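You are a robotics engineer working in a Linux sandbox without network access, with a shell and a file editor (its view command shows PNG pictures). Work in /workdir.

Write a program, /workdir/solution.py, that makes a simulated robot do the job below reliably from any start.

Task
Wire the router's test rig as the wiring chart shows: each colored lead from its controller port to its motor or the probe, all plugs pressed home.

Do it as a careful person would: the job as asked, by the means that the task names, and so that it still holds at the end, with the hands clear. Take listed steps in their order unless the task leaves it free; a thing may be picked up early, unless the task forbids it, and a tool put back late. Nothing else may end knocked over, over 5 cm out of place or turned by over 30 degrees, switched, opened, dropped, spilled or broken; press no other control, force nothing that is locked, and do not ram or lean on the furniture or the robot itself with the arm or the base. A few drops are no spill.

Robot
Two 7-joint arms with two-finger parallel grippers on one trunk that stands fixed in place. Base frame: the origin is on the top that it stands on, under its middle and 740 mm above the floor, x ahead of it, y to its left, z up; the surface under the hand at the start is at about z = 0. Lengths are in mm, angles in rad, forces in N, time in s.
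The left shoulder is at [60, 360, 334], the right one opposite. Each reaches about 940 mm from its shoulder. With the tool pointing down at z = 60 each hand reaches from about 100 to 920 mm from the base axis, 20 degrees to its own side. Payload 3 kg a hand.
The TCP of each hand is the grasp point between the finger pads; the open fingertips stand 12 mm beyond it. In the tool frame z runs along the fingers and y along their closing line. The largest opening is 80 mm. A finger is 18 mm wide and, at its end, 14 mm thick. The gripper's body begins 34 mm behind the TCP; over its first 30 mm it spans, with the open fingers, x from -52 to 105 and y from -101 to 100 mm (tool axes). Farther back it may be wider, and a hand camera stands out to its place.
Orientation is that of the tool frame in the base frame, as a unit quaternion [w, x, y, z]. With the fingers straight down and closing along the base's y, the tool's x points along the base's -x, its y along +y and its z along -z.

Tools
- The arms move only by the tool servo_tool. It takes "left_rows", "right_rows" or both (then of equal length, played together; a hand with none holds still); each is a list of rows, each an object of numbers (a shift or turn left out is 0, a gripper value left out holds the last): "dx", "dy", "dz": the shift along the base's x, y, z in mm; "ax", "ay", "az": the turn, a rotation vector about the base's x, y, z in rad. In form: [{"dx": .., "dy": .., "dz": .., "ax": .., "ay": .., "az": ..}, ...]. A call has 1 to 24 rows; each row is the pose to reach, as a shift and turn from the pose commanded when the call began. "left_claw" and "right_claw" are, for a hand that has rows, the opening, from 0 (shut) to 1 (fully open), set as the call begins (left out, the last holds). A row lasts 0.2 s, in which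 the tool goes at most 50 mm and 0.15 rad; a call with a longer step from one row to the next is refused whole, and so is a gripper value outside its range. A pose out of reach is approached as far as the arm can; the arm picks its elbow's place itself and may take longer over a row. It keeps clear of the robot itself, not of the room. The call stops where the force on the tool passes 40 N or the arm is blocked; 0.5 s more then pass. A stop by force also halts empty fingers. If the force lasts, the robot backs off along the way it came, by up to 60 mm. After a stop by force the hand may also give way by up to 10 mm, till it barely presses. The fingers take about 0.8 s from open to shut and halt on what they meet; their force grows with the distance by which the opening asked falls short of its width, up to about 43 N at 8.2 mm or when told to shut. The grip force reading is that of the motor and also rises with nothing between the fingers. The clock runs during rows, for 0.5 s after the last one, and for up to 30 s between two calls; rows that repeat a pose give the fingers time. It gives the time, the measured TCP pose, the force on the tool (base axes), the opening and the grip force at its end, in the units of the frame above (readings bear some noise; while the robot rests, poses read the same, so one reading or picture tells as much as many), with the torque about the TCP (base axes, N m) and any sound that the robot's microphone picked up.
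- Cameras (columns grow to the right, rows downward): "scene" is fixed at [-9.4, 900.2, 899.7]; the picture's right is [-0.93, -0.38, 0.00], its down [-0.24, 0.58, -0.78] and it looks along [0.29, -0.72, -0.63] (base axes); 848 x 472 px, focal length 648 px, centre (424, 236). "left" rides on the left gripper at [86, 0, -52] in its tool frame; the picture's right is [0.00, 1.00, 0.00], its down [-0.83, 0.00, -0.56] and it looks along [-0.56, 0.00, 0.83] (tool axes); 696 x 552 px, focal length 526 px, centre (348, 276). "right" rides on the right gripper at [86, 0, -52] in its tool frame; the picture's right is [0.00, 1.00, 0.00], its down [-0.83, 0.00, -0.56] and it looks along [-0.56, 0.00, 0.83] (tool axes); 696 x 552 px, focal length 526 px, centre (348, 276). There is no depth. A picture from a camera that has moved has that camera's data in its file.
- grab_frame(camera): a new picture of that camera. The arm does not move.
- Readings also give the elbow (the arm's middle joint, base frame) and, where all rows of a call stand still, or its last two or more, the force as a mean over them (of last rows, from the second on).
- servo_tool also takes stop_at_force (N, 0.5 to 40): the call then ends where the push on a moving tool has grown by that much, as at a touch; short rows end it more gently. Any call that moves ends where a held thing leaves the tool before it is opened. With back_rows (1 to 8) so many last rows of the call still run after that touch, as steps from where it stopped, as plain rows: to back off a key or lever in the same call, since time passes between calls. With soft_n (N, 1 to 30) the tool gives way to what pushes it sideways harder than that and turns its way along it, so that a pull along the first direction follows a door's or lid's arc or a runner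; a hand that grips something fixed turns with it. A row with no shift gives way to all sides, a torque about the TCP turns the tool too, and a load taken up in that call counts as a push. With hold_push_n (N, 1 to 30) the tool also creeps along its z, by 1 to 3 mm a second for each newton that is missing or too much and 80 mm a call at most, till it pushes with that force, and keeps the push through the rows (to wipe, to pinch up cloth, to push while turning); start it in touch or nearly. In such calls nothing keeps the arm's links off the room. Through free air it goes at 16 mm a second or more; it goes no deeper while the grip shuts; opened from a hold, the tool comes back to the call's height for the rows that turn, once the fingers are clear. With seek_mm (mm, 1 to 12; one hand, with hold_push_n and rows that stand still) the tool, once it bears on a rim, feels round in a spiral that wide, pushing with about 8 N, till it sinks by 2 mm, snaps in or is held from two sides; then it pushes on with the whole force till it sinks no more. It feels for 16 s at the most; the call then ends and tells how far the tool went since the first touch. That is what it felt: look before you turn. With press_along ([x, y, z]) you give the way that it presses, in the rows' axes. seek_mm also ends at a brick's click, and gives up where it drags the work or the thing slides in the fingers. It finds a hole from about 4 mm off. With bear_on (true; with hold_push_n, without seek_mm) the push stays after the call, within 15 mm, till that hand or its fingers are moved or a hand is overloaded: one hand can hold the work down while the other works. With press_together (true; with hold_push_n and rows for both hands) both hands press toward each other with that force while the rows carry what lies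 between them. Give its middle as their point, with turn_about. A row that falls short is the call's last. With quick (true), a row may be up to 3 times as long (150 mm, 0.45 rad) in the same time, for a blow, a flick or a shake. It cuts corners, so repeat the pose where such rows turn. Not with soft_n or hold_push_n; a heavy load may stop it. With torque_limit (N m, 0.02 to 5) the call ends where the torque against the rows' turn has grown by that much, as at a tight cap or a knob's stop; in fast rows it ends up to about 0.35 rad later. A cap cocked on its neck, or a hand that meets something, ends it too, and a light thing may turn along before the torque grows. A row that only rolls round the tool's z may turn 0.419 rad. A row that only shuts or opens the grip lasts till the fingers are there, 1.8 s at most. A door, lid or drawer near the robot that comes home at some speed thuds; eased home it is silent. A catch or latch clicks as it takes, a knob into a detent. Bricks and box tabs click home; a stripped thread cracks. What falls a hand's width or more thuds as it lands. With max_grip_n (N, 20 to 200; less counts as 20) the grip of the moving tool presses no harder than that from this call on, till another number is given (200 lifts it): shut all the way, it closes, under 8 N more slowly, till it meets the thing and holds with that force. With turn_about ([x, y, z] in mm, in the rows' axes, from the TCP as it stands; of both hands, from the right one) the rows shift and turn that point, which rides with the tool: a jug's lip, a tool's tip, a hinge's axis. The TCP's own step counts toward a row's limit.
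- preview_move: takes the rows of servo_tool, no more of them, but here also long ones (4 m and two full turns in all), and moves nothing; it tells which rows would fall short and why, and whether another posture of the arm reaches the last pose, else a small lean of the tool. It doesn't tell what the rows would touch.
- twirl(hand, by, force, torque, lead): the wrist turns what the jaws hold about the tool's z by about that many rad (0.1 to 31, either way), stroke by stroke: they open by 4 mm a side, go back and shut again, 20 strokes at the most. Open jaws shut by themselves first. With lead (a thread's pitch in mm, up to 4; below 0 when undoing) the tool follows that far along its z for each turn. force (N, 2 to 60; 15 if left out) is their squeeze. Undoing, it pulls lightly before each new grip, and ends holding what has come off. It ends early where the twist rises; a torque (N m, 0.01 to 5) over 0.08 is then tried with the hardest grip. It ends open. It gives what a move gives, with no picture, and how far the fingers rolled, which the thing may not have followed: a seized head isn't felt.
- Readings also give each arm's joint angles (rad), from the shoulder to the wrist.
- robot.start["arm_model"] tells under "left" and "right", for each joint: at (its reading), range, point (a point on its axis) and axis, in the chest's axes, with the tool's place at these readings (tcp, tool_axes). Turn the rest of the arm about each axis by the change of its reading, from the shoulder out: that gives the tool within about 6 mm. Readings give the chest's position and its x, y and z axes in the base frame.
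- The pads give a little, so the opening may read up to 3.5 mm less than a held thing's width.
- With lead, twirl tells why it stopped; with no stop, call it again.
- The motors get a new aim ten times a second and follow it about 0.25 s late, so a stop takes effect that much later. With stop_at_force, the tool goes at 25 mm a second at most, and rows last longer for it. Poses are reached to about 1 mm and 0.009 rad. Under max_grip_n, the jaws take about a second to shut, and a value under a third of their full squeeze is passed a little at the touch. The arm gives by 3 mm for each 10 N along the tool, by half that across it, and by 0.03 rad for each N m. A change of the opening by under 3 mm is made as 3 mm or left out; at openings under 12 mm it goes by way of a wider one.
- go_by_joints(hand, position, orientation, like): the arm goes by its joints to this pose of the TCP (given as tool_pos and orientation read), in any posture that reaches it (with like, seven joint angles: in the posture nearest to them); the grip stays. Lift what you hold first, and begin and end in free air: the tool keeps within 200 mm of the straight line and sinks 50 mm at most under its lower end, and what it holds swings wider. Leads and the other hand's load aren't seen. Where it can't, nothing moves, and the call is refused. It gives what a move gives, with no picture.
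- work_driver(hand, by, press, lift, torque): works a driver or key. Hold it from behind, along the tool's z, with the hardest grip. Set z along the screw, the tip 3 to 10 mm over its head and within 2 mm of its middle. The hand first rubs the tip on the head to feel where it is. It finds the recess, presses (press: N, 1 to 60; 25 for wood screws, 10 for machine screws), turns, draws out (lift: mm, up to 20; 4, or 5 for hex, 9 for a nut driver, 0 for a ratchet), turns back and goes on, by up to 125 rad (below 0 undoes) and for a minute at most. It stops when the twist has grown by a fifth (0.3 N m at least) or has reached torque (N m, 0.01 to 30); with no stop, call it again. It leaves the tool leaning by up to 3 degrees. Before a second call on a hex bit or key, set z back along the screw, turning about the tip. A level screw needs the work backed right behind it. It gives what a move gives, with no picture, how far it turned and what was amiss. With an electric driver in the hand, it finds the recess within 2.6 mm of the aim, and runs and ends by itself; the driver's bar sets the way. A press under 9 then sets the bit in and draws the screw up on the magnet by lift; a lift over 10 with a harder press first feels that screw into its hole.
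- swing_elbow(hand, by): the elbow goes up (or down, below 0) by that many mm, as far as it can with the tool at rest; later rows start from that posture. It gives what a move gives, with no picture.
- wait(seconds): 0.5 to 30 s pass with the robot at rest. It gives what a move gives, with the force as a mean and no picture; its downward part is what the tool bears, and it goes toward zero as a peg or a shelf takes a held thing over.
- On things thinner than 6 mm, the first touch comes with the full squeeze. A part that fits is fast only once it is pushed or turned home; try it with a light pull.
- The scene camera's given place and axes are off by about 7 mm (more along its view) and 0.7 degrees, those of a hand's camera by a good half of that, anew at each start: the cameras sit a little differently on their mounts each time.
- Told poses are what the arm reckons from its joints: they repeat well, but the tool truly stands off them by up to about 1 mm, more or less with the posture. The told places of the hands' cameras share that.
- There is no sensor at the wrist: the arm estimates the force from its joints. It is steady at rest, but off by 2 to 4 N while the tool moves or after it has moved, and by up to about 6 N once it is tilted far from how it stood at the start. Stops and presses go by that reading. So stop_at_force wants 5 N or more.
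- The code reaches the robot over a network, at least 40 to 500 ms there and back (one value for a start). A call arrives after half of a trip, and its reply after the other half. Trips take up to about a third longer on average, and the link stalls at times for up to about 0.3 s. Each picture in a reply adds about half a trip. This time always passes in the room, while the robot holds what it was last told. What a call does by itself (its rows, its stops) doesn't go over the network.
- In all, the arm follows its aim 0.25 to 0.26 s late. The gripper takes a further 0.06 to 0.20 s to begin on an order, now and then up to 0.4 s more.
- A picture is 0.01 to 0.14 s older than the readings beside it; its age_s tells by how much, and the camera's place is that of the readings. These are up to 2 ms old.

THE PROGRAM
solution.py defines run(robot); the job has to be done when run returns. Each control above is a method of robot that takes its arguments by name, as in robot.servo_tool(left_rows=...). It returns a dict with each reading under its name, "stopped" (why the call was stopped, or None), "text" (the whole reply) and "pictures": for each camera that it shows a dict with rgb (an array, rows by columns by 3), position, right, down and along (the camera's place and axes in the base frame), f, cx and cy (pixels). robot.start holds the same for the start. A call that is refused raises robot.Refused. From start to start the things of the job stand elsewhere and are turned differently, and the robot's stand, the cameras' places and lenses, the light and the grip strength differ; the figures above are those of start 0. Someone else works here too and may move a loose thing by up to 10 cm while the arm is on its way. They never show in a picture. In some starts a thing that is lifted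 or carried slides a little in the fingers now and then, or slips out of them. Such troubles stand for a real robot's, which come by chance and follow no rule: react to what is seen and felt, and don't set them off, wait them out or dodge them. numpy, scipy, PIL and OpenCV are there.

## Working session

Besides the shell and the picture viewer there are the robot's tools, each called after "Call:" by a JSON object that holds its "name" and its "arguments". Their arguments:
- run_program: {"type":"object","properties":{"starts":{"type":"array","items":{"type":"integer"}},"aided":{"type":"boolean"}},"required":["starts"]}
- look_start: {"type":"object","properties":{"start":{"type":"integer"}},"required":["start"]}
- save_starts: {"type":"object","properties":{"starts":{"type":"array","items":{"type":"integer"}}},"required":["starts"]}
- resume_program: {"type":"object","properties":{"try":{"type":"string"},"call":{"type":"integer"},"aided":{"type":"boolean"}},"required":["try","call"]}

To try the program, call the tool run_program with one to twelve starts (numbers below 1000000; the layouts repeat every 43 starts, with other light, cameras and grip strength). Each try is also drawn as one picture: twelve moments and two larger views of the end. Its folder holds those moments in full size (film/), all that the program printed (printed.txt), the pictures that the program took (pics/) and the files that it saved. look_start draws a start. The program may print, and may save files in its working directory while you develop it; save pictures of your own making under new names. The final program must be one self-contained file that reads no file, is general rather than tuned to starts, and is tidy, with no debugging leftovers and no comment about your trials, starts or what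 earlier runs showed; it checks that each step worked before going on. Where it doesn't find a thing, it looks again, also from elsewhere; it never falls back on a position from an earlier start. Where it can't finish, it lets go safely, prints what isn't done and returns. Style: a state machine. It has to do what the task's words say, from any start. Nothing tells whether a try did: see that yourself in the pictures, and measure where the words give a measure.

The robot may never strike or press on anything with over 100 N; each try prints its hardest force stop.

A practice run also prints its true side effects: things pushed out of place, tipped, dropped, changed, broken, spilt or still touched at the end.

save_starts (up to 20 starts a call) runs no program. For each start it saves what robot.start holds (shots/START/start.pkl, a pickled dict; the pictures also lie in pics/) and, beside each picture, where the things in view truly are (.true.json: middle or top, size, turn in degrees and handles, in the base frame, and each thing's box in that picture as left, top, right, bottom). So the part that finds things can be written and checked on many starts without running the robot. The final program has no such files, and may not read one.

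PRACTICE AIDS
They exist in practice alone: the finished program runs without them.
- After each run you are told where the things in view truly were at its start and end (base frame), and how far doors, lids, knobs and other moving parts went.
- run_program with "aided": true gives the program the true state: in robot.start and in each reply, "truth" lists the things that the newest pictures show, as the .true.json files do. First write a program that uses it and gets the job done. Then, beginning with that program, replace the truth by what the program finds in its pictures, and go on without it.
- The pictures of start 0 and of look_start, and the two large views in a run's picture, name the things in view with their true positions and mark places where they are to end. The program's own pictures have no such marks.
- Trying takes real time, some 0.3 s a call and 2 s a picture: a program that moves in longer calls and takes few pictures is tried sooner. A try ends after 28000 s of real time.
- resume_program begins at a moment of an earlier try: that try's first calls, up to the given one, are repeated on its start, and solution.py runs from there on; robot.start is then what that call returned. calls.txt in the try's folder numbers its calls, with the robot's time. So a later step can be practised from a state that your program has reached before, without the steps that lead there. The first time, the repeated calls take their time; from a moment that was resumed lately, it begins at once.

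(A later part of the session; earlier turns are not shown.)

```bash
cd /workdir; cat dev/src/a_head.py dev/src/b_camera.py dev/src/c_rig.py
```

```text
"""Wire the router's test rig: each lead from its controller port to its motor or the probe.

Both hand cameras are first calibrated on the sockets' white rims, which also locates the sockets.
Then one plug after the other is found, gripped by its sides, measured in the hand and pressed home.
A plug that lies where the hand has no room for that grip is first moved to a free place.
Lengths are in mm, angles in rad, forces in N; poses are in the base frame.
"""
import copy
import itertools
from collections import Counter
from dataclasses import dataclass
from enum import Enum, auto
from functools import cached_property

import cv2
import numpy as np
from scipy.ndimage import map_coordinates
from scipy.sparse.csgraph import dijkstra
from scipy.spatial import KDTree
from scipy.spatial.transform import Rotation

CHART = {"red": "X", "green": "Y", "blue": "Z", "yellow": "PROBE"}
# Hue, its tolerance (degrees) and the least saturation of each lead.
TINTS = {"red": (2, 18, 0.33), "green": (138, 35, 0.25), "blue": (222, 22, 0.3), "yellow": (46, 10, 0.47)}
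HANDS = {"left": 1, "right": -1}
UP = np.array([0.0, 0.0, 1.0])

# The rig. Depths count from the plane of the sockets.
SOCKET_HEIGHT = 46.0
RIM = np.array([28.9, 21.2])
BOARD_LEDGE, BOARD_HEIGHT, BOARD_DEPTH = 5.0, 14.0, 125.0
CONTROLLER_TOP, DEVICE_TOP = 88.0, 79.0

# The plugs, measured from the middle of the colored body.
BODY = np.array([32.0, 19.7, 15.0])
NOSE_TIP = 26.0
SEATED_DEPTH = 17.0
CABLE, LEAD_SPAN = 5.0, 600.0

# How far a fit may shift a plug along its own axes and turn it about them.
FAR_SLACK = np.array([8.0, 8.0, 1.0, 0.05, 0.05, 0.4])
NEAR_SLACK = np.array([8.0, 8.0, 4.0, 0.2, 0.1, 0.4])
HELD_SLACK = np.array([5.0, 1.0, 4.0, 0.03, 0.12, 0.03])
SEATED_SLACK = np.array([6.0, 4.0, 1.0, 0.03, 0.03, 0.05])

# The hands.
PAD_SQUASH = 1.0
CARRY_HEIGHT = 80.0
CORRIDOR = 355.0


def unit(v):
    return np.asarray(v, float) / np.linalg.norm(v, axis=-1, keepdims=True)


def turn(axis, angle):
    return Rotation.from_rotvec(unit(axis) * angle).as_matrix()


def rotvec(matrix):
    return Rotation.from_matrix(matrix).as_rotvec()


def wrap(angle):
    return (angle + np.pi) % (2 * np.pi) - np.pi


def level(heading):
    return np.stack([np.cos(heading), np.sin(heading), 0 * heading], -1)


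def tool_axes(heading, lean):
    """Fingers down, the camera on the side of `heading`, the fingertips leaning that way by `lean`."""
    return turn(UP, heading) @ turn([0, 1, 0], -lean) @ np.diag([1.0, -1.0, -1.0])


def robust_fit(errors, slack, tolerances, weight=1.0):
    """The change, of about `slack` at most, that brings the bulk of `errors(change)` near zero."""
    change = np.zeros(len(slack))
    for tolerance in tolerances:
        error = errors(change)
        slopes = np.column_stack([errors(change + step) - error for step in np.diag(slack) / 500]) * 500
        weighted = slopes.T * weight / (tolerance ** 2 + error ** 2)
        change -= slack * np.linalg.solve(weighted @ slopes + np.eye(len(slack)), weighted @ error + change / slack)
    return change


# ---------------------------------------------------------------- cameras

class View:
    """A picture with its camera's pose."""

    def __init__(self, picture):
        self.rgb = np.asarray(picture["rgb"])
        self.focal = picture["f"]
        self.centre = np.array([picture["cx"], picture["cy"]])
        self.position = np.array(picture["position"])
        self.axes = np.column_stack([picture["right"], picture["down"], picture["along"]])

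    def corrected(self, mount):
        """The view with the camera's error taken out: a shift in mm and a turn in mrad, in its own axes."""
        view = copy.copy(self)
        view.position = self.position + self.axes @ mount[:3]
        view.axes = self.axes @ Rotation.from_rotvec(mount[3:] / 1000).as_matrix()
        return view

    def project(self, points):
        local = (np.asarray(points) - self.position) @ self.axes
        return self.centre + self.focal * local[..., :2] / np.maximum(local[..., 2:], 1.0)

    def scale(self, point):
        """Pixels for each mm at that point."""
        return self.focal / np.linalg.norm(point - self.position)

    def rays(self, pixels):
        flat = (np.asarray(pixels) - self.centre) / self.focal
        return np.concatenate([flat, np.ones(flat.shape[:-1] + (1,))], -1) @ self.axes.T

    def on_plane(self, pixels, point, normal):
        rays = self.rays(pixels)
        return self.position + rays * (((point - self.position) @ normal) / (rays @ normal))[..., None]

    def at_height(self, pixels, z):
        return self.on_plane(pixels, z * UP, UP)

    def holds(self, pixels, margin=0):
        return np.all((pixels > margin) & (pixels < np.array(self.rgb.shape[1::-1]) - margin), -1)

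    def shows(self, points, margin=0):
        return self.holds(self.project(points), margin)

    @cached_property
    def grey(self):
        return self.rgb.astype(np.float32).mean(2)

    @cached_property
    def hsv(self):
        """Hue, saturation and value, with the color cast taken out by the pale surfaces."""
        rgb = cv2.GaussianBlur(self.rgb.astype(np.float32), (0, 0), 0.6)
        some = rgb[::4, ::4].reshape(-1, 3)
        top = some.max(1)
        pale = some[(top > 0.5 * np.percentile(top, 80)) & (top < 250) & (some.min(1) > 0.68 * top)]
        cast = np.median(pale / pale.mean(1, keepdims=True), 0) if len(pale) > 100 else np.ones(3, np.float32)
        return cv2.cvtColor(np.minimum(rgb / cast / 255, 1), cv2.COLOR_RGB2HSV)

    @cached_property
    def brightness(self):
        return self.hsv[..., 2] / np.percentile(self.hsv[::4, ::4, 2], 70)

    @cached_property
    def chroma(self):
        return self.hsv[..., 1] * self.brightness

    @cached_property
    def masks(self):
        hue, saturation = self.hsv[..., 0], self.hsv[..., 1]
        masks = {color: (np.abs((hue - middle + 180) % 360 - 180) < spread) & (saturation > least) & (self.chroma > 0.09)
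                 for color, (middle, spread, least) in TINTS.items()}
        return {color: cv2.medianBlur(mask.astype(np.uint8), 3) for color, mask in masks.items()}

    @cached_property
    def any_color(self):
        return np.bitwise_or.reduce(list(self.masks.values()))


def sample(image, pixels, order=1):
    return map_coordinates(image, [pixels[..., 1] - 0.5, pixels[..., 0] - 0.5], order=order, mode="nearest")


def falling_edges(image, pixels, normals, reach):
    """Offsets along `normals` at which `image` falls most steeply."""
    steps = np.arange(-reach - 2, reach + 2.01, 0.5)
    profile = sample(image, pixels[:, None] + steps[None, :, None] * normals[:, None])
    slope = -np.gradient(profile, axis=1)
    peak = slope[:, 4:-4].argmax(1) + 4
    top = slope[np.arange(len(peak)), peak]
    near = np.abs(steps[None] - steps[peak][:, None]) < 2.1
    weight = np.clip(slope - 0.35 * top[:, None], 0, None) * near + 1e-9 * near
    return (weight * steps).sum(1) / weight.sum(1)


# ---------------------------------------------------------------- the rig

@dataclass(eq=False)
class Socket:
    label: str
    on_controller: bool
    point: np.ndarray
    filled: bool = False

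    @property
    def color(self):
        return next(color for color, label in CHART.items() if label == self.label)

    @property
    def name(self):
        if self.on_controller:
            return f"the controller's {self.label} port"
        return "the probe" if self.label == "PROBE" else f"the {self.label} motor"


@dataclass
class Rim:
    """A socket's white rim in one picture: its rough middle, pixels on its edges and the side of each."""
    hand: str
    view: View
    middle: np.ndarray
    pixels: np.ndarray
    sides: np.ndarray


def find_rims(hand, view):
    smooth = cv2.GaussianBlur(view.grey, (0, 0), 0.7)
    rims = []
    for threshold in range(45, 225, 12):
        contours, tree = cv2.findContours((smooth > threshold).astype(np.uint8), cv2.RETR_CCOMP,
                                          cv2.CHAIN_APPROX_NONE)
        for contour, links in zip(contours, tree[0] if contours else []):
            if links[3] >= 0 or links[2] < 0 or not 50 < len(contour) < 900:
                continue
            pixels = contour[:, 0] + 0.5
            rays = unit(view.rays(pixels))
            if rays[:, 0].min() < 0.2 or rays[:, 2].max() > -0.2:
                continue
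            outline = view.on_plane(pixels, view.at_height(pixels.mean(0), SOCKET_HEIGHT), level(0.0))
            size = np.ptp(outline[:, 1:], axis=0)
            middle = (outline.max(0) + outline.min(0)) / 2
            if (np.abs(size / RIM - 1).max() < 0.2 and view.shows(outline, 6).all()
                    and cv2.contourArea(outline[:, 1:].astype(np.float32)) > 0.88 * size.prod()
                    and all(np.linalg.norm(middle - rim.middle) > 15 for rim in rims)):
                rims.append(Rim(hand, view, middle, *rim_edges(view, middle, size)))
    return rims


def rim_edges(view, middle, size):
    run = np.linspace(-1, 1, 8)[:, None]
    sides = np.repeat([[1, 0], [-1, 0], [0, 1], [0, -1]], len(run), axis=0).astype(float)
    along = np.abs(sides[:, ::-1])
    points = middle + np.pad(sides * size / 2 + along * np.tile(run, (4, 1)) * (size / 2 - 4.5), ((0, 0), (1, 0)))
    pixels = view.project(points)
    normals = unit(view.project(points + np.pad(along, ((0, 0), (1, 0)))) - pixels)[:, ::-1] * [1, -1]
    outward = view.project(points + np.pad(sides, ((0, 0), (1, 0)))) - pixels
    normals *= np.sign((outward * normals).sum(1))[:, None]
    return pixels + falling_edges(view.grey, pixels, normals, 3)[:, None] * normals, sides


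def read_label(view, point, across):
    """How well each label fits the socket at `point`: a round hole is a probe's, the others bear a letter."""
    def patch(half_width, low, high, step):
        u, v = np.meshgrid(np.linspace(half_width, -half_width, 40), np.arange(high, low, -step))
        return sample(view.grey, view.project(point + u[..., None] * across + v[..., None] * UP))

    face = patch(12, -1.5, 1.5, 0.5).mean(0)
    if face[9:12].mean() + face[28:31].mean() > face[18:22].mean() + face[:2].mean():
        return {"PROBE": 1.0}
    strokes = {"X": [(0, 0, 1, 1), (1, 0, 0, 1)],
               "Y": [(0, 0, 0.5, 0.55), (1, 0, 0.5, 0.55), (0.5, 0.55, 0.5, 1)],
               "Z": [(0, 0, 1, 0), (1, 0, 0, 1), (0, 1, 1, 1)]}
    patches = [patch(0.9 * half, 18 - half, 30 + half, half / 20) for half in (7, 8, 9, 10)]
    scores = {}
    for letter, lines in strokes.items():
        drawn = np.zeros((40, 40), np.float32)
        for x0, y0, x1, y1 in (6 + 27 * np.array(lines)).round().astype(int).tolist():
            cv2.line(drawn, (x0, y0), (x1, y1), 1.0, 4)
        scores[letter] = max(0.0, *(cv2.matchTemplate(seen, drawn, cv2.TM_CCOEFF_NORMED).max() for seen in patches))
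    return scores


def calibrate(rims, groups):
    """Fit both cameras' errors, the sockets' plane and each group's place in it to the rims' edges.

    Returns the cameras' errors, the plane's origin and heading, the sockets' points and each rim's misfit.
    """
    pixels, sides = np.array([r.pixels for r in rims]), np.array([r.sides for r in rims])
    places, told = np.array([r.view.position for r in rims]), np.array([r.view.axes for r in rims])
    rays = np.array([r.view.rays(r.pixels) @ r.view.axes for r in rims])
    camera = np.array([list(HANDS).index(r.hand) for r in rims])
    middles = np.array([r.middle for r in rims])
    sight = middles - places
    scale = np.array([r.view.focal for r in rims]) / np.linalg.norm(sight, axis=1)
    scale = scale[:, None] * np.where(sides[..., 0] != 0, 1.0, np.hypot(*unit(sight)[:, :2].T)[:, None])
    rough = np.array([middles[groups == g, 1].mean() for g in range(groups.max() + 1)])

    def layout(x):
        origin, heading = np.array([np.median(middles[:, 0]) + x[12], 0, 0]), x[14] / 1000
        points = origin + (rough + x[16:])[:, None] * level(heading + np.pi / 2) + (SOCKET_HEIGHT + x[13]) * UP
        return x[:12].reshape(2, 6), origin, heading, points

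    def errors(x):
        mounts, _, heading, points = layout(x)
        axes = turn(UP, heading)
        eyes = (places + np.einsum("nij,nj->ni", told, mounts[camera, :3]) - points[groups]) @ axes
        ways = rays @ (told @ Rotation.from_rotvec(mounts[:, 3:] / 1000).as_matrix()[camera]).transpose(0, 2, 1) @ axes
        hits = eyes[:, None, 1:] - ways[..., 1:] * eyes[:, None, :1] / ways[..., :1]
        return (((hits * sides).sum(2) - np.abs(sides) @ RIM / 2) * scale - x[15]).ravel()

    slack = np.concatenate([np.tile([6, 6, 8, 9, 9, 9], 2), [20, 0.15, 30, 0.5], np.full(len(rough), 20)])
    fit = robust_fit(errors, slack, np.geomspace(10, 0.4, 12), 0.2)
    return *layout(fit), np.sqrt((errors(fit).reshape(pixels.shape[:2]) ** 2).mean(1))


def in_groups(rims):
    """The rims that lie in the common plane, sorted along it, and the number of the socket that each shows."""
    face = np.median([rim.middle[0] for rim in rims])
    rims = sorted((rim for rim in rims if abs(rim.middle[0] - face) < 45), key=lambda rim: rim.middle[1])
    return rims, np.concatenate([[0], np.cumsum(np.diff([rim.middle[1] for rim in rims]) > 20)])


class Rig:
    """The sockets with their labels, and the errors of the hand cameras."""

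    def __init__(self, rims):
        rims, groups = in_groups(rims)
        misfit = calibrate(rims, groups)[-1]
        rims, groups = in_groups([rim for rim, e in zip(rims, misfit) if e <= max(1.0, np.median(misfit))])
        mounts, self.origin, self.heading, points, _ = calibrate(rims, groups)
        self.mounts, self.axes = dict(zip(HANDS, mounts)), turn(UP, self.heading)
        self.sightings = {hand: len({id(rim.view) for rim in rims if rim.hand == hand}) for hand in HANDS}
        self.sockets = []
        for g, point in enumerate(points):
            votes = Counter()
            for rim in itertools.compress(rims, groups == g):
                scores = read_label(rim.view.corrected(self.mounts[rim.hand]), point, self.axes[:, 1])
                votes.update({label: score ** 4 for label, score in scores.items()})
            in_row = np.sum(np.linalg.norm(points - point, axis=1) < 70) > 1
            self.sockets.append(Socket(votes.most_common(1)[0][0], bool(in_row), point))

    @property
    def complete(self):
        found = sorted((s.label, s.on_controller) for s in self.sockets)
        wanted = sorted(itertools.product(CHART.values(), (False, True)))
        return found == wanted and min(self.sightings.values()) >= 4

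    def local(self, points):
        """Depth behind the sockets' plane, place along the rig, height."""
        return (np.asarray(points) - self.origin) @ self.axes

    def seated(self, socket):
        """The plug as it sits when it is home."""
        return Plug(socket.color, socket.point - SEATED_DEPTH * self.axes[:, 0], self.axes)

    def blocks(self):
        """The housings and the plugs in them, as boxes in the rig's axes: rows of (low corner, high corner)."""
        places = {socket: self.local(socket.point)[1] for socket in self.sockets}
        ports = [y for socket, y in places.items() if socket.on_controller]
        boxes = [([0, min(ports) - 31, 0], [BOARD_DEPTH, max(ports) + 31, CONTROLLER_TOP])]
        for socket, y in places.items():
            if not socket.on_controller:
                boxes.append(([0, y - 32, 0], [BOARD_DEPTH, y + 32, DEVICE_TOP]))
            if socket.filled:
                boxes.append(([-37, y - 12, SOCKET_HEIGHT - 9], [0, y + 12, SOCKET_HEIGHT + 9]))
                boxes.append(([-60, y - 4, SOCKET_HEIGHT - 8], [0, y + 4, SOCKET_HEIGHT + 4]))
        return np.array(boxes, float)

    def clearance(self, points):
        """How far the nearest of the points is from the blocks, the board and whatever stands behind it."""
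        blocks = self.blocks()
        board = [[-BOARD_LEDGE, blocks[:, 0, 1].min() - 15, 0], [BOARD_DEPTH, blocks[:, 1, 1].max() + 15, BOARD_HEIGHT]]
        behind = [[BOARD_DEPTH, -2000, 0], [2000, 2000, 300]]
        low, high = np.concatenate([blocks, [board, behind]]).transpose(1, 0, 2)
        local = self.local(points)[:, None]
        return np.maximum(low - local, local - high).max(2).min()

    def hides(self, eye, points):
        """For each point, whether a block lies between it and the eye."""
        eye = self.local(eye)
        ways = self.local(points) - eye + 1e-9
        hidden = np.zeros(len(ways), bool)
        for low, high in self.blocks():
            first, last = (low - eye) / ways, (high - eye) / ways
            hidden |= np.minimum(first, last).max(1) < np.minimum(np.maximum(first, last).min(1), 1)
        return hidden
```

```bash
cd /workdir; cat dev/src/d_plugs.py dev/src/e_arm.py
```

```text
# ---------------------------------------------------------------- the leads

def rings(*sections):
    """Points round the x axis, for each (x, radius)."""
    circle = level(np.linspace(0, 2 * np.pi, 24, endpoint=False))[:, :2]
    return np.array([[x, *(radius * spoke)] for x, radius in sections for spoke in circle])


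def box(low, high, radius=0.0):
    """Points that span a box with rounded edges."""
    spokes = unit(np.array([s for s in itertools.product((0, 1, 2), repeat=3) if sum(s) == 2]))
    middle, half = np.add(high, low) / 2, np.subtract(high, low) / 2
    return np.unique([middle + np.array(signs) * (half - radius + radius * spoke)
                      for signs in itertools.product((1, -1), repeat=3) for spoke in spokes], axis=0)


FLAT_BODY = box(-BODY / 2, BODY / 2, 2.0)
ROUND_BODY = rings((-16, 7.42), (16, 7.42))
FLAT_NOSE = box([16, -7.25, -4.25], [NOSE_TIP - 1, 7.25, 4.25])
ROUND_NOSE = rings((16, 2.7), (23, 2.7), (25, 1.5))
TAIL = rings((-16, 4.7), (-28, 3.2))
FOOTPRINT = np.array([[x, y, 7.5] for x in np.arange(-27.5, 26, 2.5) for y in np.arange(-10, 11, 2.5)
                      if abs(x) < 17 or abs(y) < 6])


@dataclass(eq=False)
class Plug:
    """A plug's pose: its x points to the nose, its y runs across the wide side."""
    color: str
    centre: np.ndarray
    axes: np.ndarray
    score: float = 0.0
    covered: bool = False

    @property
    def is_round(self):
        return CHART[self.color] == "PROBE"

    @property
    def width(self):
        return BODY[2] if self.is_round else BODY[1]

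    @property
    def heading(self):
        return np.arctan2(self.axes[1, 0], self.axes[0, 0])

    @property
    def pitch(self):
        return -np.arcsin(self.axes[2, 0])

    @property
    def body(self):
        return self.place(ROUND_BODY if self.is_round else FLAT_BODY)

    @property
    def nose(self):
        return self.place(ROUND_NOSE if self.is_round else FLAT_NOSE)

    def place(self, points):
        return self.centre + np.asarray(points) @ self.axes.T

    def seen_from(self, position, axes):
        """The plug's pose in the frame of a tool."""
        return Plug(self.color, (self.centre - position) @ axes, axes.T @ self.axes, self.score)

    def moved(self, change):
        """Shifted and turned by `change`, which counts along and about the plug's own axes."""
        return Plug(self.color, self.place(change[:3]), self.axes @ Rotation.from_rotvec(change[3:]).as_matrix())


def lying(color, point, heading):
    return Plug(color, np.array([point[0], point[1], BODY[2] / 2]), turn(UP, heading))


def hull_of(view, points):
    pixels = view.project(points)
    return pixels[cv2.convexHull(pixels.astype(np.float32), returnPoints=False)[:, 0]]


def outside_hull(hull, pixels):
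    """How far the pixels lie outside a convex outline (below zero inside it)."""
    normals = unit((np.roll(hull, -1, 0) - hull)[:, ::-1] * [1, -1])
    return (pixels @ normals.T - (hull * normals).sum(1)).max(1)


def outside_color(view, plug, pixels):
    """The same for the patch in which the plug shows its color: its body less the nose or tail in front of it."""
    distance = outside_hull(hull_of(view, plug.body), pixels)
    ahead = (view.position - plug.centre) @ plug.axes[:, 0]
    if abs(ahead) > BODY[0] / 2:
        cover = plug.nose if ahead > 0 else plug.place(TAIL)
        distance = np.maximum(distance, -outside_hull(hull_of(view, cover), pixels))
    return distance


def color_share(view, plug, mask=None):
    """The share of that patch which does show the color, or else which lies in `mask`."""
    hull = hull_of(view, plug.body)
    pixels = np.stack(np.meshgrid(*np.linspace(hull.min(0), hull.max(0), 24).T), -1).reshape(-1, 2)
    pixels = pixels[(outside_color(view, plug, pixels) < 0) & view.holds(pixels)]
    return sample(view.masks[plug.color] if mask is None else mask, pixels, 0).mean() if len(pixels) > 30 else 0.0


def color_edges(view, guess):
    """Pixels on the outline of the plug's color, near where `guess` would show."""
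    mask = view.masks[guess.color]
    contours = cv2.findContours(mask, cv2.RETR_LIST, cv2.CHAIN_APPROX_NONE)[0]
    pixels = np.vstack([np.zeros((0, 1, 2)), *contours])[:, 0] + 0.5
    near = outside_hull(hull_of(view, guess.body), pixels) < 8 * view.scale(guess.centre)
    pixels = pixels[view.holds(pixels, 4) & near]
    pixels = pixels[::1 + len(pixels) // 160]
    soft = cv2.GaussianBlur(mask.astype(np.float32), (0, 0), 1.5)
    normals = unit(1e-9 + np.stack([sample(soft, pixels - d) - sample(soft, pixels + d) for d in np.eye(2)], -1))
    chroma = view.chroma * cv2.dilate(mask, np.ones((7, 7), np.uint8)) * (mask | (view.any_color == 0))
    return pixels + falling_edges(chroma, pixels, normals, 2)[:, None] * normals


def fit_plug(view, guess, slack, hidden=None):
    """Fit the plug to its color's outline, but for the part in front of the `hidden` points.

    `slack` tells how far it may be shifted and turned from `guess`.
    """
    pixels, scale = color_edges(view, guess), view.scale(guess.centre)
    if hidden is not None:
        pixels = pixels[outside_hull(hull_of(view, hidden), pixels) > 0]
    if len(pixels) < 30:
        return Plug(guess.color, guess.centre, guess.axes)
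    fits = []
    for tolerances in (np.geomspace(2.0, 0.2, 12), np.geomspace(0.5, 0.2, 8)):
        plug = guess.moved(robust_fit(lambda change: outside_color(view, guess.moved(change), pixels) / scale,
                                      slack, tolerances, 40 / len(pixels)))
        misfit = np.abs(outside_color(view, plug, pixels))
        on_outline = np.sum(misfit < 0.6 + 0.3 * scale) / (np.sum(misfit < 1 + 3 * scale) + 5)
        plug.score = color_share(view, plug) * on_outline
        fits.append(plug)
        if plug.score > 0.75:
            break
    return max(fits, key=lambda fit: fit.score)


def tail_evidence(view, plug):
    """How clearly the black tail, and then the cable, leave the plug's back end: from 0 to 1."""
    tail = view.project(plug.place([[x, y, 2] for x in (-21, -23, -25) for y in (-1, 1)]))
    cable = view.project(plug.place([[x, y, z] for x in (-33, -37) for y in (-3, 0, 3) for z in (0, -3)]))
    nose = view.project(plug.place([[x, 0, 2] for x in (21, 23, 25)]))
    dark = [np.clip(1.3 - 2 * sample(view.brightness, p), 0, 1) * (1 - sample(view.any_color, p, 0))
            for p in (tail, nose)]
    wired = min(1.0, 3 * sample(view.masks[plug.color], cable, 0).mean())
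    return dark[0].mean() * (0.5 + 0.5 * wired) - 0.3 * dark[1].mean() + 0.1 * wired


def find_plugs(view, color, allowed, slack):
    """The loose plugs of one color. They are the patches too thick for a cable, in the `allowed` pixels."""
    mask = view.masks[color] & allowed
    mask |= cv2.morphologyEx(mask, cv2.MORPH_CLOSE, np.ones((13, 13), np.uint8)) & view.any_color
    pixels = np.column_stack([columns, rows]) + 0.5
    depth = (view.at_height(pixels, BODY[2] / 2) - view.position) @ view.axes[:, 2]
    thick = np.zeros_like(mask)
    thick[rows, columns] = cv2.distanceTransform(mask, cv2.DIST_L2, 5)[rows, columns] * depth / view.focal > 5.3
    count, _, _, middles = cv2.connectedComponentsWithStats(thick)
    plugs = []
    for middle in middles[1:count]:
        point = view.at_height(middle + 0.5, BODY[2] / 2)
        guess = max((lying(color, point, h) for h in np.linspace(-np.pi, np.pi, 36, endpoint=False)),
                    key=lambda p: tail_evidence(view, p) + color_share(view, p))
        plug = fit_plug(view, guess, slack)
        plug.score *= np.clip(0.2 + 1.6 * tail_evidence(view, plug), 0, 1)
        plug.covered = color_share(view, plug, view.any_color - view.masks[color]) > 0.06
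        plugs.append(plug)
    return [plug for plug in plugs if plug.score > 0.15]


class Scene:
    """The loose plugs and points on the cables that some views show on the table."""

    def __init__(self, views, rig, slack):
        found, points = [], {color: [] for color in CHART}
        for view in views:
            rows, columns = np.nonzero(view.any_color)
            spots = view.at_height(np.column_stack([columns, rows]) + 0.5, CABLE / 2)
            local = rig.local(spots)
            allowed = np.zeros_like(view.any_color)
            allowed[rows, columns] = (~rig.hides(view.position, spots) & (spots[:, 0] > 40)
                                      & (local[:, 0] < BOARD_DEPTH - 20) & (np.abs(spots[:, 1]) < 720))
            plugs = [plug for color in CHART for plug in find_plugs(view, color, allowed, slack)]
            for plug in plugs:
                plug.score *= 1.0 if view.shows(plug.place([[30, 0, 0], [-40, 0, 0]])).all() else 0.5
                outline = hull_of(view, plug.centre + 1.2 * (plug.body - plug.centre))
                own = cv2.fillConvexPoly(np.zeros_like(allowed), outline.astype(np.int32), 1) & view.masks[plug.color]
                allowed[own > 0] = 0
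            found += plugs
            for color in CHART:
                points[color].append(spots[(view.masks[color] & allowed)[rows, columns] > 0])
        self.cables = {color: np.unique(np.round(np.vstack(p) / 2.5), axis=0) * 2.5 for color, p in points.items()}
        self.plugs, wanted = [], Counter(socket.color for socket in rig.sockets if not socket.filled)
        for plug in sorted(found, key=lambda p: -p.score):
            same = self.of(plug.color)
            if len(same) < wanted[plug.color] and all(np.linalg.norm(p.centre - plug.centre) > 22 for p in same):
                self.plugs.append(plug)
        self.missing = [color for color in CHART if len(self.of(color)) < wanted[color]]

    def of(self, color):
        return [plug for plug in self.plugs if plug.color == color]

    def obstacles(self, plug, but_cable=False):
        """Points on all else that lies about; their z is the height of its top."""
        parts = []
        for color, points in self.cables.items():
            distance = np.linalg.norm(points - plug.centre, axis=1)
            tops = np.where(plug.covered & (distance < 40), BODY[2] + CABLE, CABLE)
            wanted = np.full(len(points), True) if color != plug.color else (distance > 48) & (not but_cable)
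            parts.append(np.column_stack([points[:, :2], tops])[wanted])
        parts += [other.place(FOOTPRINT) for other in self.plugs
                  if other.color != plug.color or np.linalg.norm(other.centre - plug.centre) > 22]
        return np.vstack(parts)

    def along_cable(self, color, start):
        """The cable's points and how far along it each is from `start`; it may pass under other cables."""
        points = np.vstack([start, self.cables[color]])
        tree = KDTree(points[:, :2])
        distance = dijkstra(tree.sparse_distance_matrix(tree, 28.0).tocsr(), directed=False, indices=0)
        return points[np.isfinite(distance)][1:], distance[np.isfinite(distance)][1:]

    def cable_at(self, color, point):
        """The cable's middle and heading at that point, or None where it is not one straight strand."""
        near = self.cables[color][np.linalg.norm(self.cables[color][:, :2] - point[:2], axis=1) < 15]
        if len(near) < 12:
            return None
        _, spread, ways = np.linalg.svd(near[:, :2] - near[:, :2].mean(0), full_matrices=False)
        return (near.mean(0), np.arctan2(ways[0, 1], ways[0, 0])) if spread[1] < 0.42 * spread[0] else None


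# ---------------------------------------------------------------- arms

class Arm:
    """One arm: straight moves through waypoints, each a (position, axes) pair, and its camera."""

    def __init__(self, robot, hand):
        self.robot, self.hand, self.side = robot, hand, HANDS[hand]
        self.mount = np.zeros(6)
        self.home = (np.array([415.0, 375.0 * self.side, 380.0]),
                     turn([1, 0, 0], -0.34 * self.side) @ tool_axes(0, 0.25))
        self.home_joints = np.array([0.3, -0.85, -0.4, 2.7, 0.0, 1.0, -3.15])
        self.shoulder = (np.array(robot.start["chest position"])
                         + np.array(robot.start["chest axes"]).T @ robot.start["arm_model"][hand]["point"][1])
        self.note(robot.start)

    def note(self, reply, aim=None):
        """Take over a reply's readings. Rows count from `self.aim`, the pose last commanded."""
        self.reply = reply
        w, x, y, z = reply[f"{self.hand}_orientation"]
        self.position = np.array(reply[f"{self.hand}_tool_pos"])
        self.axes = Rotation.from_quat([x, y, z, w]).as_matrix()
        self.force = np.array(reply[f"{self.hand}_contact_force"])
        self.width = reply[f"{self.hand}_grip_width"]
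        self.joints = np.array(reply[f"{self.hand}_joint angles"])
        self.aim = aim if aim is not None and self.is_at(aim, 1.3, 0.012) else (self.position, self.axes)

    def is_at(self, pose, shift, angle):
        return (np.linalg.norm(self.position - pose[0]) < shift
                and np.linalg.norm(rotvec(self.axes @ pose[1].T)) < angle)

    def row(self, pose):
        values = np.concatenate([pose[0] - self.aim[0], rotvec(pose[1] @ self.aim[1].T)])
        return dict(zip(("dx", "dy", "dz", "ax", "ay", "az"), values.tolist()))

    def outward_heading(self, axes):
        """The tool's heading, counted toward the arm's own side and on round the back, as the wrist can turn."""
        return wrap(self.side * np.arctan2(axes[1, 0], axes[0, 0]) - 1.1) + 1.1

    def between(self, first, last, share):
        """The pose part of the way from one pose to another."""
        swing = self.side * (self.outward_heading(last[1]) - self.outward_heading(first[1]))
        tilt = rotvec(first[1].T @ turn(UP, -swing) @ last[1])
        return (first[0] + share * (last[0] - first[0]),
                turn(UP, share * swing) @ first[1] @ Rotation.from_rotvec(share * tilt).as_matrix())

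    def steps(self, waypoints, stride):
        poses = []
        for first, last in zip([self.aim, *waypoints], waypoints):
            angle = 2 * np.linalg.norm(rotvec(self.between(first, last, 0.5)[1] @ first[1].T))
            count = int(np.ceil(max(np.linalg.norm(last[0] - first[0]) / stride, angle / 0.135, 0.5)))
            poses += [self.between(first, last, step / count) for step in range(1, count + 1)]
        return poses

    def span(self, pose):
        """How far the arm is unfolded at the pose, and the way from the shoulder to the wrist."""
        out = pose[0] - 207 * pose[1][:, 2] - self.shoulder
        return np.hypot(np.hypot(*out[:2]) - 88, out[2]), out

    def detour(self, first, last):
        """Waypoints from one pose to the other that bend round the shoulder where the arm would fold too far."""
        way = []
        for share in (0.25, 0.5, 0.75):
            position, axes = self.between(first, last, share)
            span, out = self.span((position, axes))
            way.append((position + max(0, 205 - span) * 1.2 * unit(out * [1, 1, 0]), axes))
        return way + [last]

    def servo(self, poses, opening=None, **options):
        if opening is not None:
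            options[f"{self.hand}_claw"] = opening / 80
        self.note(self.robot.servo_tool(**{f"{self.hand}_rows": [self.row(p) for p in poses]}, **options), poses[-1])

    @property
    def hindered(self):
        return bool(self.reply["stopped"]) or any("out of reach" in key for key in self.reply)

    def move(self, waypoints, stride=45.0, **options):
        """Returns whether the arm got through unhindered."""
        poses = self.steps(waypoints, stride)
        while poses:
            part, poses = poses[:20], poses[20:]
            self.servo(part, **options)
            if self.hindered:
                return False
            if poses:
                self.aim = part[-1]
        return True

    def shift(self, offset, **options):
        return self.move([(self.aim[0] + offset, self.aim[1])], **options)

    def grip(self, opening):
        self.servo([self.aim], opening)

    def go_home(self):
        """Up, out into the corridor and home; by the joints if that fails or leaves the arm in an odd posture."""
        if not self.is_at(self.home, 10, 0.1):
            above = np.array([*self.position[:2], max(self.position[2], CARRY_HEIGHT + 30)])
            out = np.array([np.clip(above[0], CORRIDOR + 25, self.home[0][0]), above[1], max(above[2], 190)])
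            self.move([(above, self.axes), (out, self.axes), *self.detour((out, self.axes), self.home)])
        if not self.is_at(self.home, 10, 0.1) or np.abs(self.joints - self.home_joints).max() > 0.9:
            if self.position[2] < 170:
                self.shift(np.array([0, 0, 190 - self.position[2]]))
            self.go_by_joints(self.home, self.home_joints)
        return self.is_at(self.home, 25, 0.2)

    def ease(self, pose):
        """Roughly how far the pose lies inside the arm's reach and away from the other arm's foot (mm)."""
        position, axes = pose
        span, out = self.span(pose)
        heading = self.outward_heading(axes)
        roll = heading - self.side * np.arctan2(out[1], out[0])
        apart = np.linalg.norm(([position, self.shoulder + out] - self.shoulder * [1, -1, 1])[:, :2], axis=1).min()
        return min(span - 190, 700 - span, apart - 195, 150 * min(roll + 0.45, 5.0 - roll, heading + 1.5, 3.8 - heading))

    def can_follow(self, waypoints):
        try:
            reply = self.robot.preview_move(**{f"{self.hand}_rows": [self.row(p) for p in waypoints]})
        except self.robot.Refused:
            return False
        return "fall short" not in reply["text"]

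    def go_by_joints(self, pose, like):
        x, y, z, w = Rotation.from_matrix(pose[1]).as_quat().tolist()
        try:
            self.note(self.robot.go_by_joints(hand=self.hand, position=pose[0].tolist(), orientation=[w, x, y, z],
                                              like=[float(j) for j in like]), pose)
        except self.robot.Refused:
            return False
        return self.is_at(pose, 10, 0.1)

    def look(self):
        return View(self.robot.grab_frame(camera=self.hand)["pictures"][self.hand]).corrected(self.mount)


def move_together(robot, goals):
    """Move both arms at once, each straight to its pose."""
    count = max(len(arm.steps([pose], 45.0)) for arm, pose in goals)
    starts = [arm.aim for arm, _ in goals]
    for first in range(0, count, 20):
        shares = np.arange(first + 1, min(first + 20, count) + 1) / count
        paths = [[arm.between(start, pose, share) for share in shares] for start, (arm, pose) in zip(starts, goals)]
        reply = robot.servo_tool(**{f"{arm.hand}_rows": [arm.row(p) for p in path]
                                    for (arm, _), path in zip(goals, paths)})
        for (arm, _), path in zip(goals, paths):
            arm.note(reply, path[-1])
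        if any(arm.hindered for arm, _ in goals):
            return False
    return True
```

```bash
cd /workdir; cat dev/src/f_plan.py
```

```text
# ---------------------------------------------------------------- planning

class Hold(Enum):
    SIDES = auto()
    ENDS = auto()
    CABLE = auto()


@dataclass
class Grasp:
    """A way to take a lead. `plug` is the plug as it will lie once the fingers have shut on it."""
    hold: Hold
    arm: Arm
    plug: Plug
    pose: tuple
    opening: float
    width: float
    cost: float

    def lifted(self, height=CARRY_HEIGHT):
        return np.array([*self.pose[0][:2], max(height, self.pose[0][2] + 35)]), self.pose[1]

    @property
    def held(self):
        return self.plug.seen_from(*self.pose)


def tool_pose(held, plug):
    """Where the tool is when the plug that it holds as `held` lies as `plug`."""
    axes = plug.axes @ held.axes.T
    return plug.centre - axes @ held.centre, axes


def hand_points(pose, opening):
    """Points on the underside of the hand, at the pose and on the way down to it."""
    palm = [(x, y, z) for x, z in ((-22, -34), (22, -34), (-32, -52), (32, -52)) for y in np.linspace(-101, 101, 13)]
    fittings = [(x, y, z) for x, z in ((-52, -45), (60, -56), (92, -49), (105, -66)) for y in (-24, 0, 24)]
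    fingers = [(x, side * (opening / 2 + y), z) for x in (-9, 9) for side in (-1, 1)
               for y, z in ((0, 12.5), (15, 12.5), (20, -6), (26, -25))]
    points = pose[0] + np.array(palm + fittings + fingers) @ pose[1].T
    return np.vstack([points + rise * UP for rise in (0, 14, 28)])


def crowding(pose, opening, width, obstacles):
    """About how many square cm of other things lie where the fingertips come down and shut."""
    position, axes = pose
    tip = position + 12.5 * axes[:, 2]
    along, across = np.abs((obstacles - tip)[:, :2] @ unit(axes[:2, :2].T).T).T
    under = (along < 11) & (across > width / 2 - 2) & (across < opening / 2 + 17)
    return 0.06 * np.sum(under & (obstacles[:, 2] > tip[2] - 1.5))


class Planner:
    """Weighs the ways to take each loose plug, and the places to put one down."""

    def __init__(self, arms, rig):
        self.arms, self.rig = arms, rig
        self.tried = []

    def price(self, grasp, obstacles):
        """Add what speaks against the grasp to its cost; returns whether it can be done at all."""
        ease = min(grasp.arm.ease(grasp.pose), grasp.arm.ease(grasp.lifted()))
        if ease < 0 or self.rig.clearance(hand_points(grasp.pose, grasp.opening)) < 2.5:
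            return False
        grasp.cost += (max(0, 20 - ease) + max(0, -grasp.arm.side * grasp.pose[0][1] - 100) / 7
                       + 25 * np.sqrt(crowding(grasp.pose, grasp.opening, grasp.width, obstacles)))
        grasp.cost += np.linalg.norm(grasp.pose[0] - grasp.arm.shoulder) / 200
        for old in self.tried:
            if old.hold is grasp.hold and old.plug.color == grasp.plug.color:
                near = old.arm is grasp.arm and np.linalg.norm(old.pose[0] - grasp.pose[0]) < 30
                grasp.cost += 25 if near else 3
        return True

    def side_grasps(self, plug, obstacles):
        """Fingers on the plug's sides, the camera over its nose: the grip that can press it home."""
        grasps = []
        centre = np.array([*plug.centre[:2], max(plug.centre[2], BODY[2] / 2)])
        pitch = np.clip(plug.pitch, -0.25, 0.15) if centre[2] > 9 else 0.0
        gripped = Plug(plug.color, centre, turn(UP, plug.heading) @ turn([0, 1, 0], pitch))
        for arm, (rise, cost) in itertools.product(self.arms, ((8.5, 0), (12.0, 12 if plug.is_round else 6))):
            pose = gripped.place([-3, 0, rise]), tool_axes(plug.heading, 0.2 - pitch)
            grasps.append(Grasp(Hold.SIDES, arm, gripped, pose, plug.width + 12, plug.width - PAD_SQUASH, cost))
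        return [grasp for grasp in grasps if self.price(grasp, obstacles)]

    def end_grasps(self, plug, obstacles):
        """Fingers on the body's two ends, over nose and tail: the hand then lies along the rig and fits beside it."""
        grasps = []
        for arm, way, skew in itertools.product(self.arms, (-1, 1), (0, -0.15, 0.15, -0.3, 0.3)):
            heading = plug.heading + skew + way * np.pi / 2
            centre = np.array([*plug.centre[:2], max(plug.centre[2], BODY[2] / 2)])
            pose = centre - 8 * level(heading) + 15 * UP, tool_axes(heading, 0.28)
            grasps.append(Grasp(Hold.ENDS, arm, Plug(plug.color, centre, turn(UP, plug.heading + skew)), pose,
                                41.0, BODY[0] - PAD_SQUASH, 30 + 40 * abs(skew) + 30 * plug.covered))
        return [grasp for grasp in grasps if self.price(grasp, obstacles)]

    def cable_grasps(self, scene, plug, points, costs):
        """Fingers on the plug's cable, at any of the points that lies on the table."""
        obstacles = np.vstack([scene.obstacles(plug, but_cable=True), plug.place(FOOTPRINT)])
        hanging = [socket.point for socket in self.rig.sockets if socket.filled and socket.color == plug.color]
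        grasps = []
        for point, cost in zip(points, costs):
            strand = scene.cable_at(plug.color, point)
            if strand and all(np.linalg.norm(point - socket) > 130 for socket in hanging):
                for arm, way in itertools.product(self.arms, (0, np.pi)):
                    pose = np.array([*strand[0][:2], 13.5]), tool_axes(strand[1] + way, 0)
                    grasps.append(Grasp(Hold.CABLE, arm, plug, pose, 22.0, CABLE - PAD_SQUASH, cost))
        return [grasp for grasp in grasps if self.price(grasp, obstacles)]

    def socket_for(self, scene, plug):
        """The free socket on the same side as this end of the lead."""
        free = [socket for socket in self.rig.sockets if socket.color == plug.color and not socket.filled]
        rest = [other.centre for other in scene.of(plug.color) if other is not plug] or scene.cables[plug.color]
        way = np.sign(plug.centre[1] - np.mean(rest, axis=0)[1]) if len(rest) else np.sign(plug.heading)
        return max(free, key=lambda socket: way * socket.point[1])

    def can_insert(self, grasp, socket):
        return grasp.hold is Hold.SIDES and grasp.arm.ease(tool_pose(grasp.held, self.rig.seated(socket))) > 0

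    def options(self, scene, plug):
        """All ways to get on with this plug; those that only move it cost more."""
        socket, obstacles = self.socket_for(scene, plug), scene.obstacles(plug)
        grasps = self.side_grasps(plug, obstacles) + self.end_grasps(plug, obstacles)
        for grasp in grasps:
            grasp.cost += 40 * (grasp.hold is Hold.SIDES and not self.can_insert(grasp, socket))
        if min((grasp.cost for grasp in grasps), default=np.inf) > 60:
            points, lengths = scene.along_cable(plug.color, plug.place([-30, 0, 0]))
            some = np.flatnonzero((lengths > 20) & (lengths < 340))[::4]
            grasps += self.cable_grasps(scene, plug, points[some], 55 + lengths[some] / 12)
        return grasps

    def fetch_options(self, scene, color):
        """Ways to draw a plug that is out of sight into the open, by the far part of its cable."""
        known = ([plug.place([-30, 0, 0]) for plug in scene.of(color)]
                 + [s.point - 90 * self.rig.axes[:, 0] for s in self.rig.sockets if s.color == color and s.filled])
        points = scene.cables[color]
        if not len(points):
            return []
        start = points[np.argmin(np.linalg.norm(points - (known[0] if known else points.mean(0)), axis=1))]
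        points, lengths = scene.along_cable(color, start)
        last = points[np.argmax(lengths)]
        way = unit(last - points[lengths > lengths.max() - 60].mean(0) + 1e-6)
        unseen = np.clip(LEAD_SPAN - 60 - lengths.max(), 30, 300)
        hidden = lying(color, last + unseen * way, np.arctan2(way[1], way[0]))
        hidden.covered = True
        some = np.flatnonzero(lengths > lengths.max() - 250)[::4]
        return self.cable_grasps(scene, hidden, points[some], 70 + (lengths.max() - lengths[some]) / 12)

    def in_the_way(self, scene, plug, socket):
        """What it costs that this plug and its cable will hang over other loose plugs."""
        offsets = [self.rig.local(other.centre) - self.rig.local(socket.point)
                   for other in scene.plugs if other is not plug]
        return sum(100 * (x > -115 and abs(y) < 90) + 15 * (x > -220 and abs(y) < 70) for x, y, _ in offsets)

    def choose(self, scene):
        """The cheapest grasp and the socket its plug is meant for. The controller's ends come first."""
        choices = []
        for plug in scene.plugs:
            socket = self.socket_for(scene, plug)
            grasp = min(self.options(scene, plug), key=lambda g: g.cost, default=None)
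            if grasp:
                cost = grasp.cost + 45 * (not socket.on_controller)
                cost += self.in_the_way(scene, plug, socket) * self.can_insert(grasp, socket)
                choices.append((cost, grasp, socket))
        for color in scene.missing:
            socket = next(socket for socket in self.rig.sockets if socket.color == color and not socket.filled)
            choices += [(grasp.cost, grasp, socket) for grasp in self.fetch_options(scene, color)]
        return min(choices, key=lambda choice: choice[0], default=(0, None, None))[1:]

    def place_cost(self, plug, socket, obstacles):
        """How hard it would be to take a plug by its sides and insert it, if it lay like this."""
        costs = [g.cost for g in self.side_grasps(plug, obstacles) if self.can_insert(g, socket)]
        offsets = np.abs((obstacles - plug.centre)[:, :2] @ plug.axes[:2, :2])
        crowd = np.exp(-np.maximum(offsets - [30, 14], 0).max(1) / 8) * obstacles[:, 2] / CABLE
        return min(costs, default=200) + 4 * np.sqrt(crowd.sum())

    def slack_left(self, color, point):
        """How much of the lead is to spare if a place on it is at `point`, while its other end is plugged in."""
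        ends = [s.point - 80 * self.rig.axes[:, 0] for s in self.rig.sockets if s.color == color and s.filled]
        return min((LEAD_SPAN - 110 - np.linalg.norm(point - end) for end in ends), default=np.inf)

    def resting_pose(self, scene, grasp, held, socket):
        """The tool's pose that lays the held plug down in a free place, in line with its springy cable."""
        plug, arm = grasp.plug, grasp.arm
        obstacles = scene.obstacles(plug, but_cable=True)
        points, lengths = scene.along_cable(plug.color, plug.place([-30, 0, 0]))
        anchor = points[np.argmin(np.abs(lengths - 170))] if lengths.max(initial=0) > 100 else plug.place([-200, 0, 0])
        places = []
        for x, dy in itertools.product(np.arange(-220, -99, 12), np.arange(-150, 151, 25)):
            point = np.array([self.rig.origin[0] + x, plug.centre[1] + dy, BODY[2] / 2])
            heading = np.arctan2(*(point - anchor)[1::-1])
            target = lying(plug.color, point, heading)
            for roll in (0, 0.17, 0.32) if grasp.hold is Hold.ENDS else (0,):
                axes = tool_pose(held, target)[1] @ turn([0, 1, 0], -roll)
                pose = point + 9 * roll * UP - axes @ held.centre, axes
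                if (min(arm.ease(pose), arm.ease((pose[0] + 50 * UP, axes))) > 3
                        and self.rig.clearance(hand_points(pose, grasp.opening)) > 5):
                    pushed = np.linalg.norm(plug.centre - anchor) - np.linalg.norm(point - anchor)
                    cost = (np.mean([self.place_cost(lying(plug.color, point, heading + sprung), socket, obstacles)
                                     for sprung in (-0.3, 0.3)])
                            + 15 * roll + np.linalg.norm(point - plug.centre) / 20 + abs(x + 150) / 10
                            + max(0, pushed) / 3 + max(0, -self.slack_left(plug.color, point)))
                    places.append((cost, pose))
                    break
        return min(places, key=lambda place: place[0], default=(0, None))[1]

    def drag_goal(self, scene, grasp, socket):
        """Where to take the held cable so that the plug, trailing behind, ends up easy to grip."""
        plug, (start, axes) = grasp.plug, grasp.pose
        obstacles = scene.obstacles(plug, but_cable=True)
        length = np.linalg.norm((plug.centre - start)[:2])
        goals = []
        for x, dy in itertools.product(np.arange(-255, -94, 32), np.arange(-360, 361, 30)):
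            goal = np.array([self.rig.origin[0] + x, start[1] + dy, 20.0])
            way = np.linspace(start + 10 * UP, goal, 16)
            if any(grasp.arm.ease((point + 25 * UP, axes)) < 0
                   or self.rig.clearance(hand_points((point, axes), grasp.opening)) < 2 for point in way[::-3]):
                continue
            end = plug.centre[:2]
            for point in way[:, :2]:
                end = point + min(length, np.linalg.norm(end - point)) * unit(end - point)
            target = lying(plug.color, end, np.arctan2(*(end - goal[:2])[::-1]))
            cost = (np.mean([self.place_cost(target.moved([lag, 0, 0, 0, 0, 0]), socket, obstacles) for lag in (0, 30)])
                    + np.linalg.norm(goal - start) / 15 + max(0, length - self.slack_left(plug.color, goal))
                    + 100 * (np.linalg.norm(target.centre - plug.centre) < 40)
                    + 2 * max(0, self.rig.local(target.centre)[0] + 30))
            goals.append((cost, goal))
        return min(goals, key=lambda goal: goal[0], default=(0, None))[1]
```

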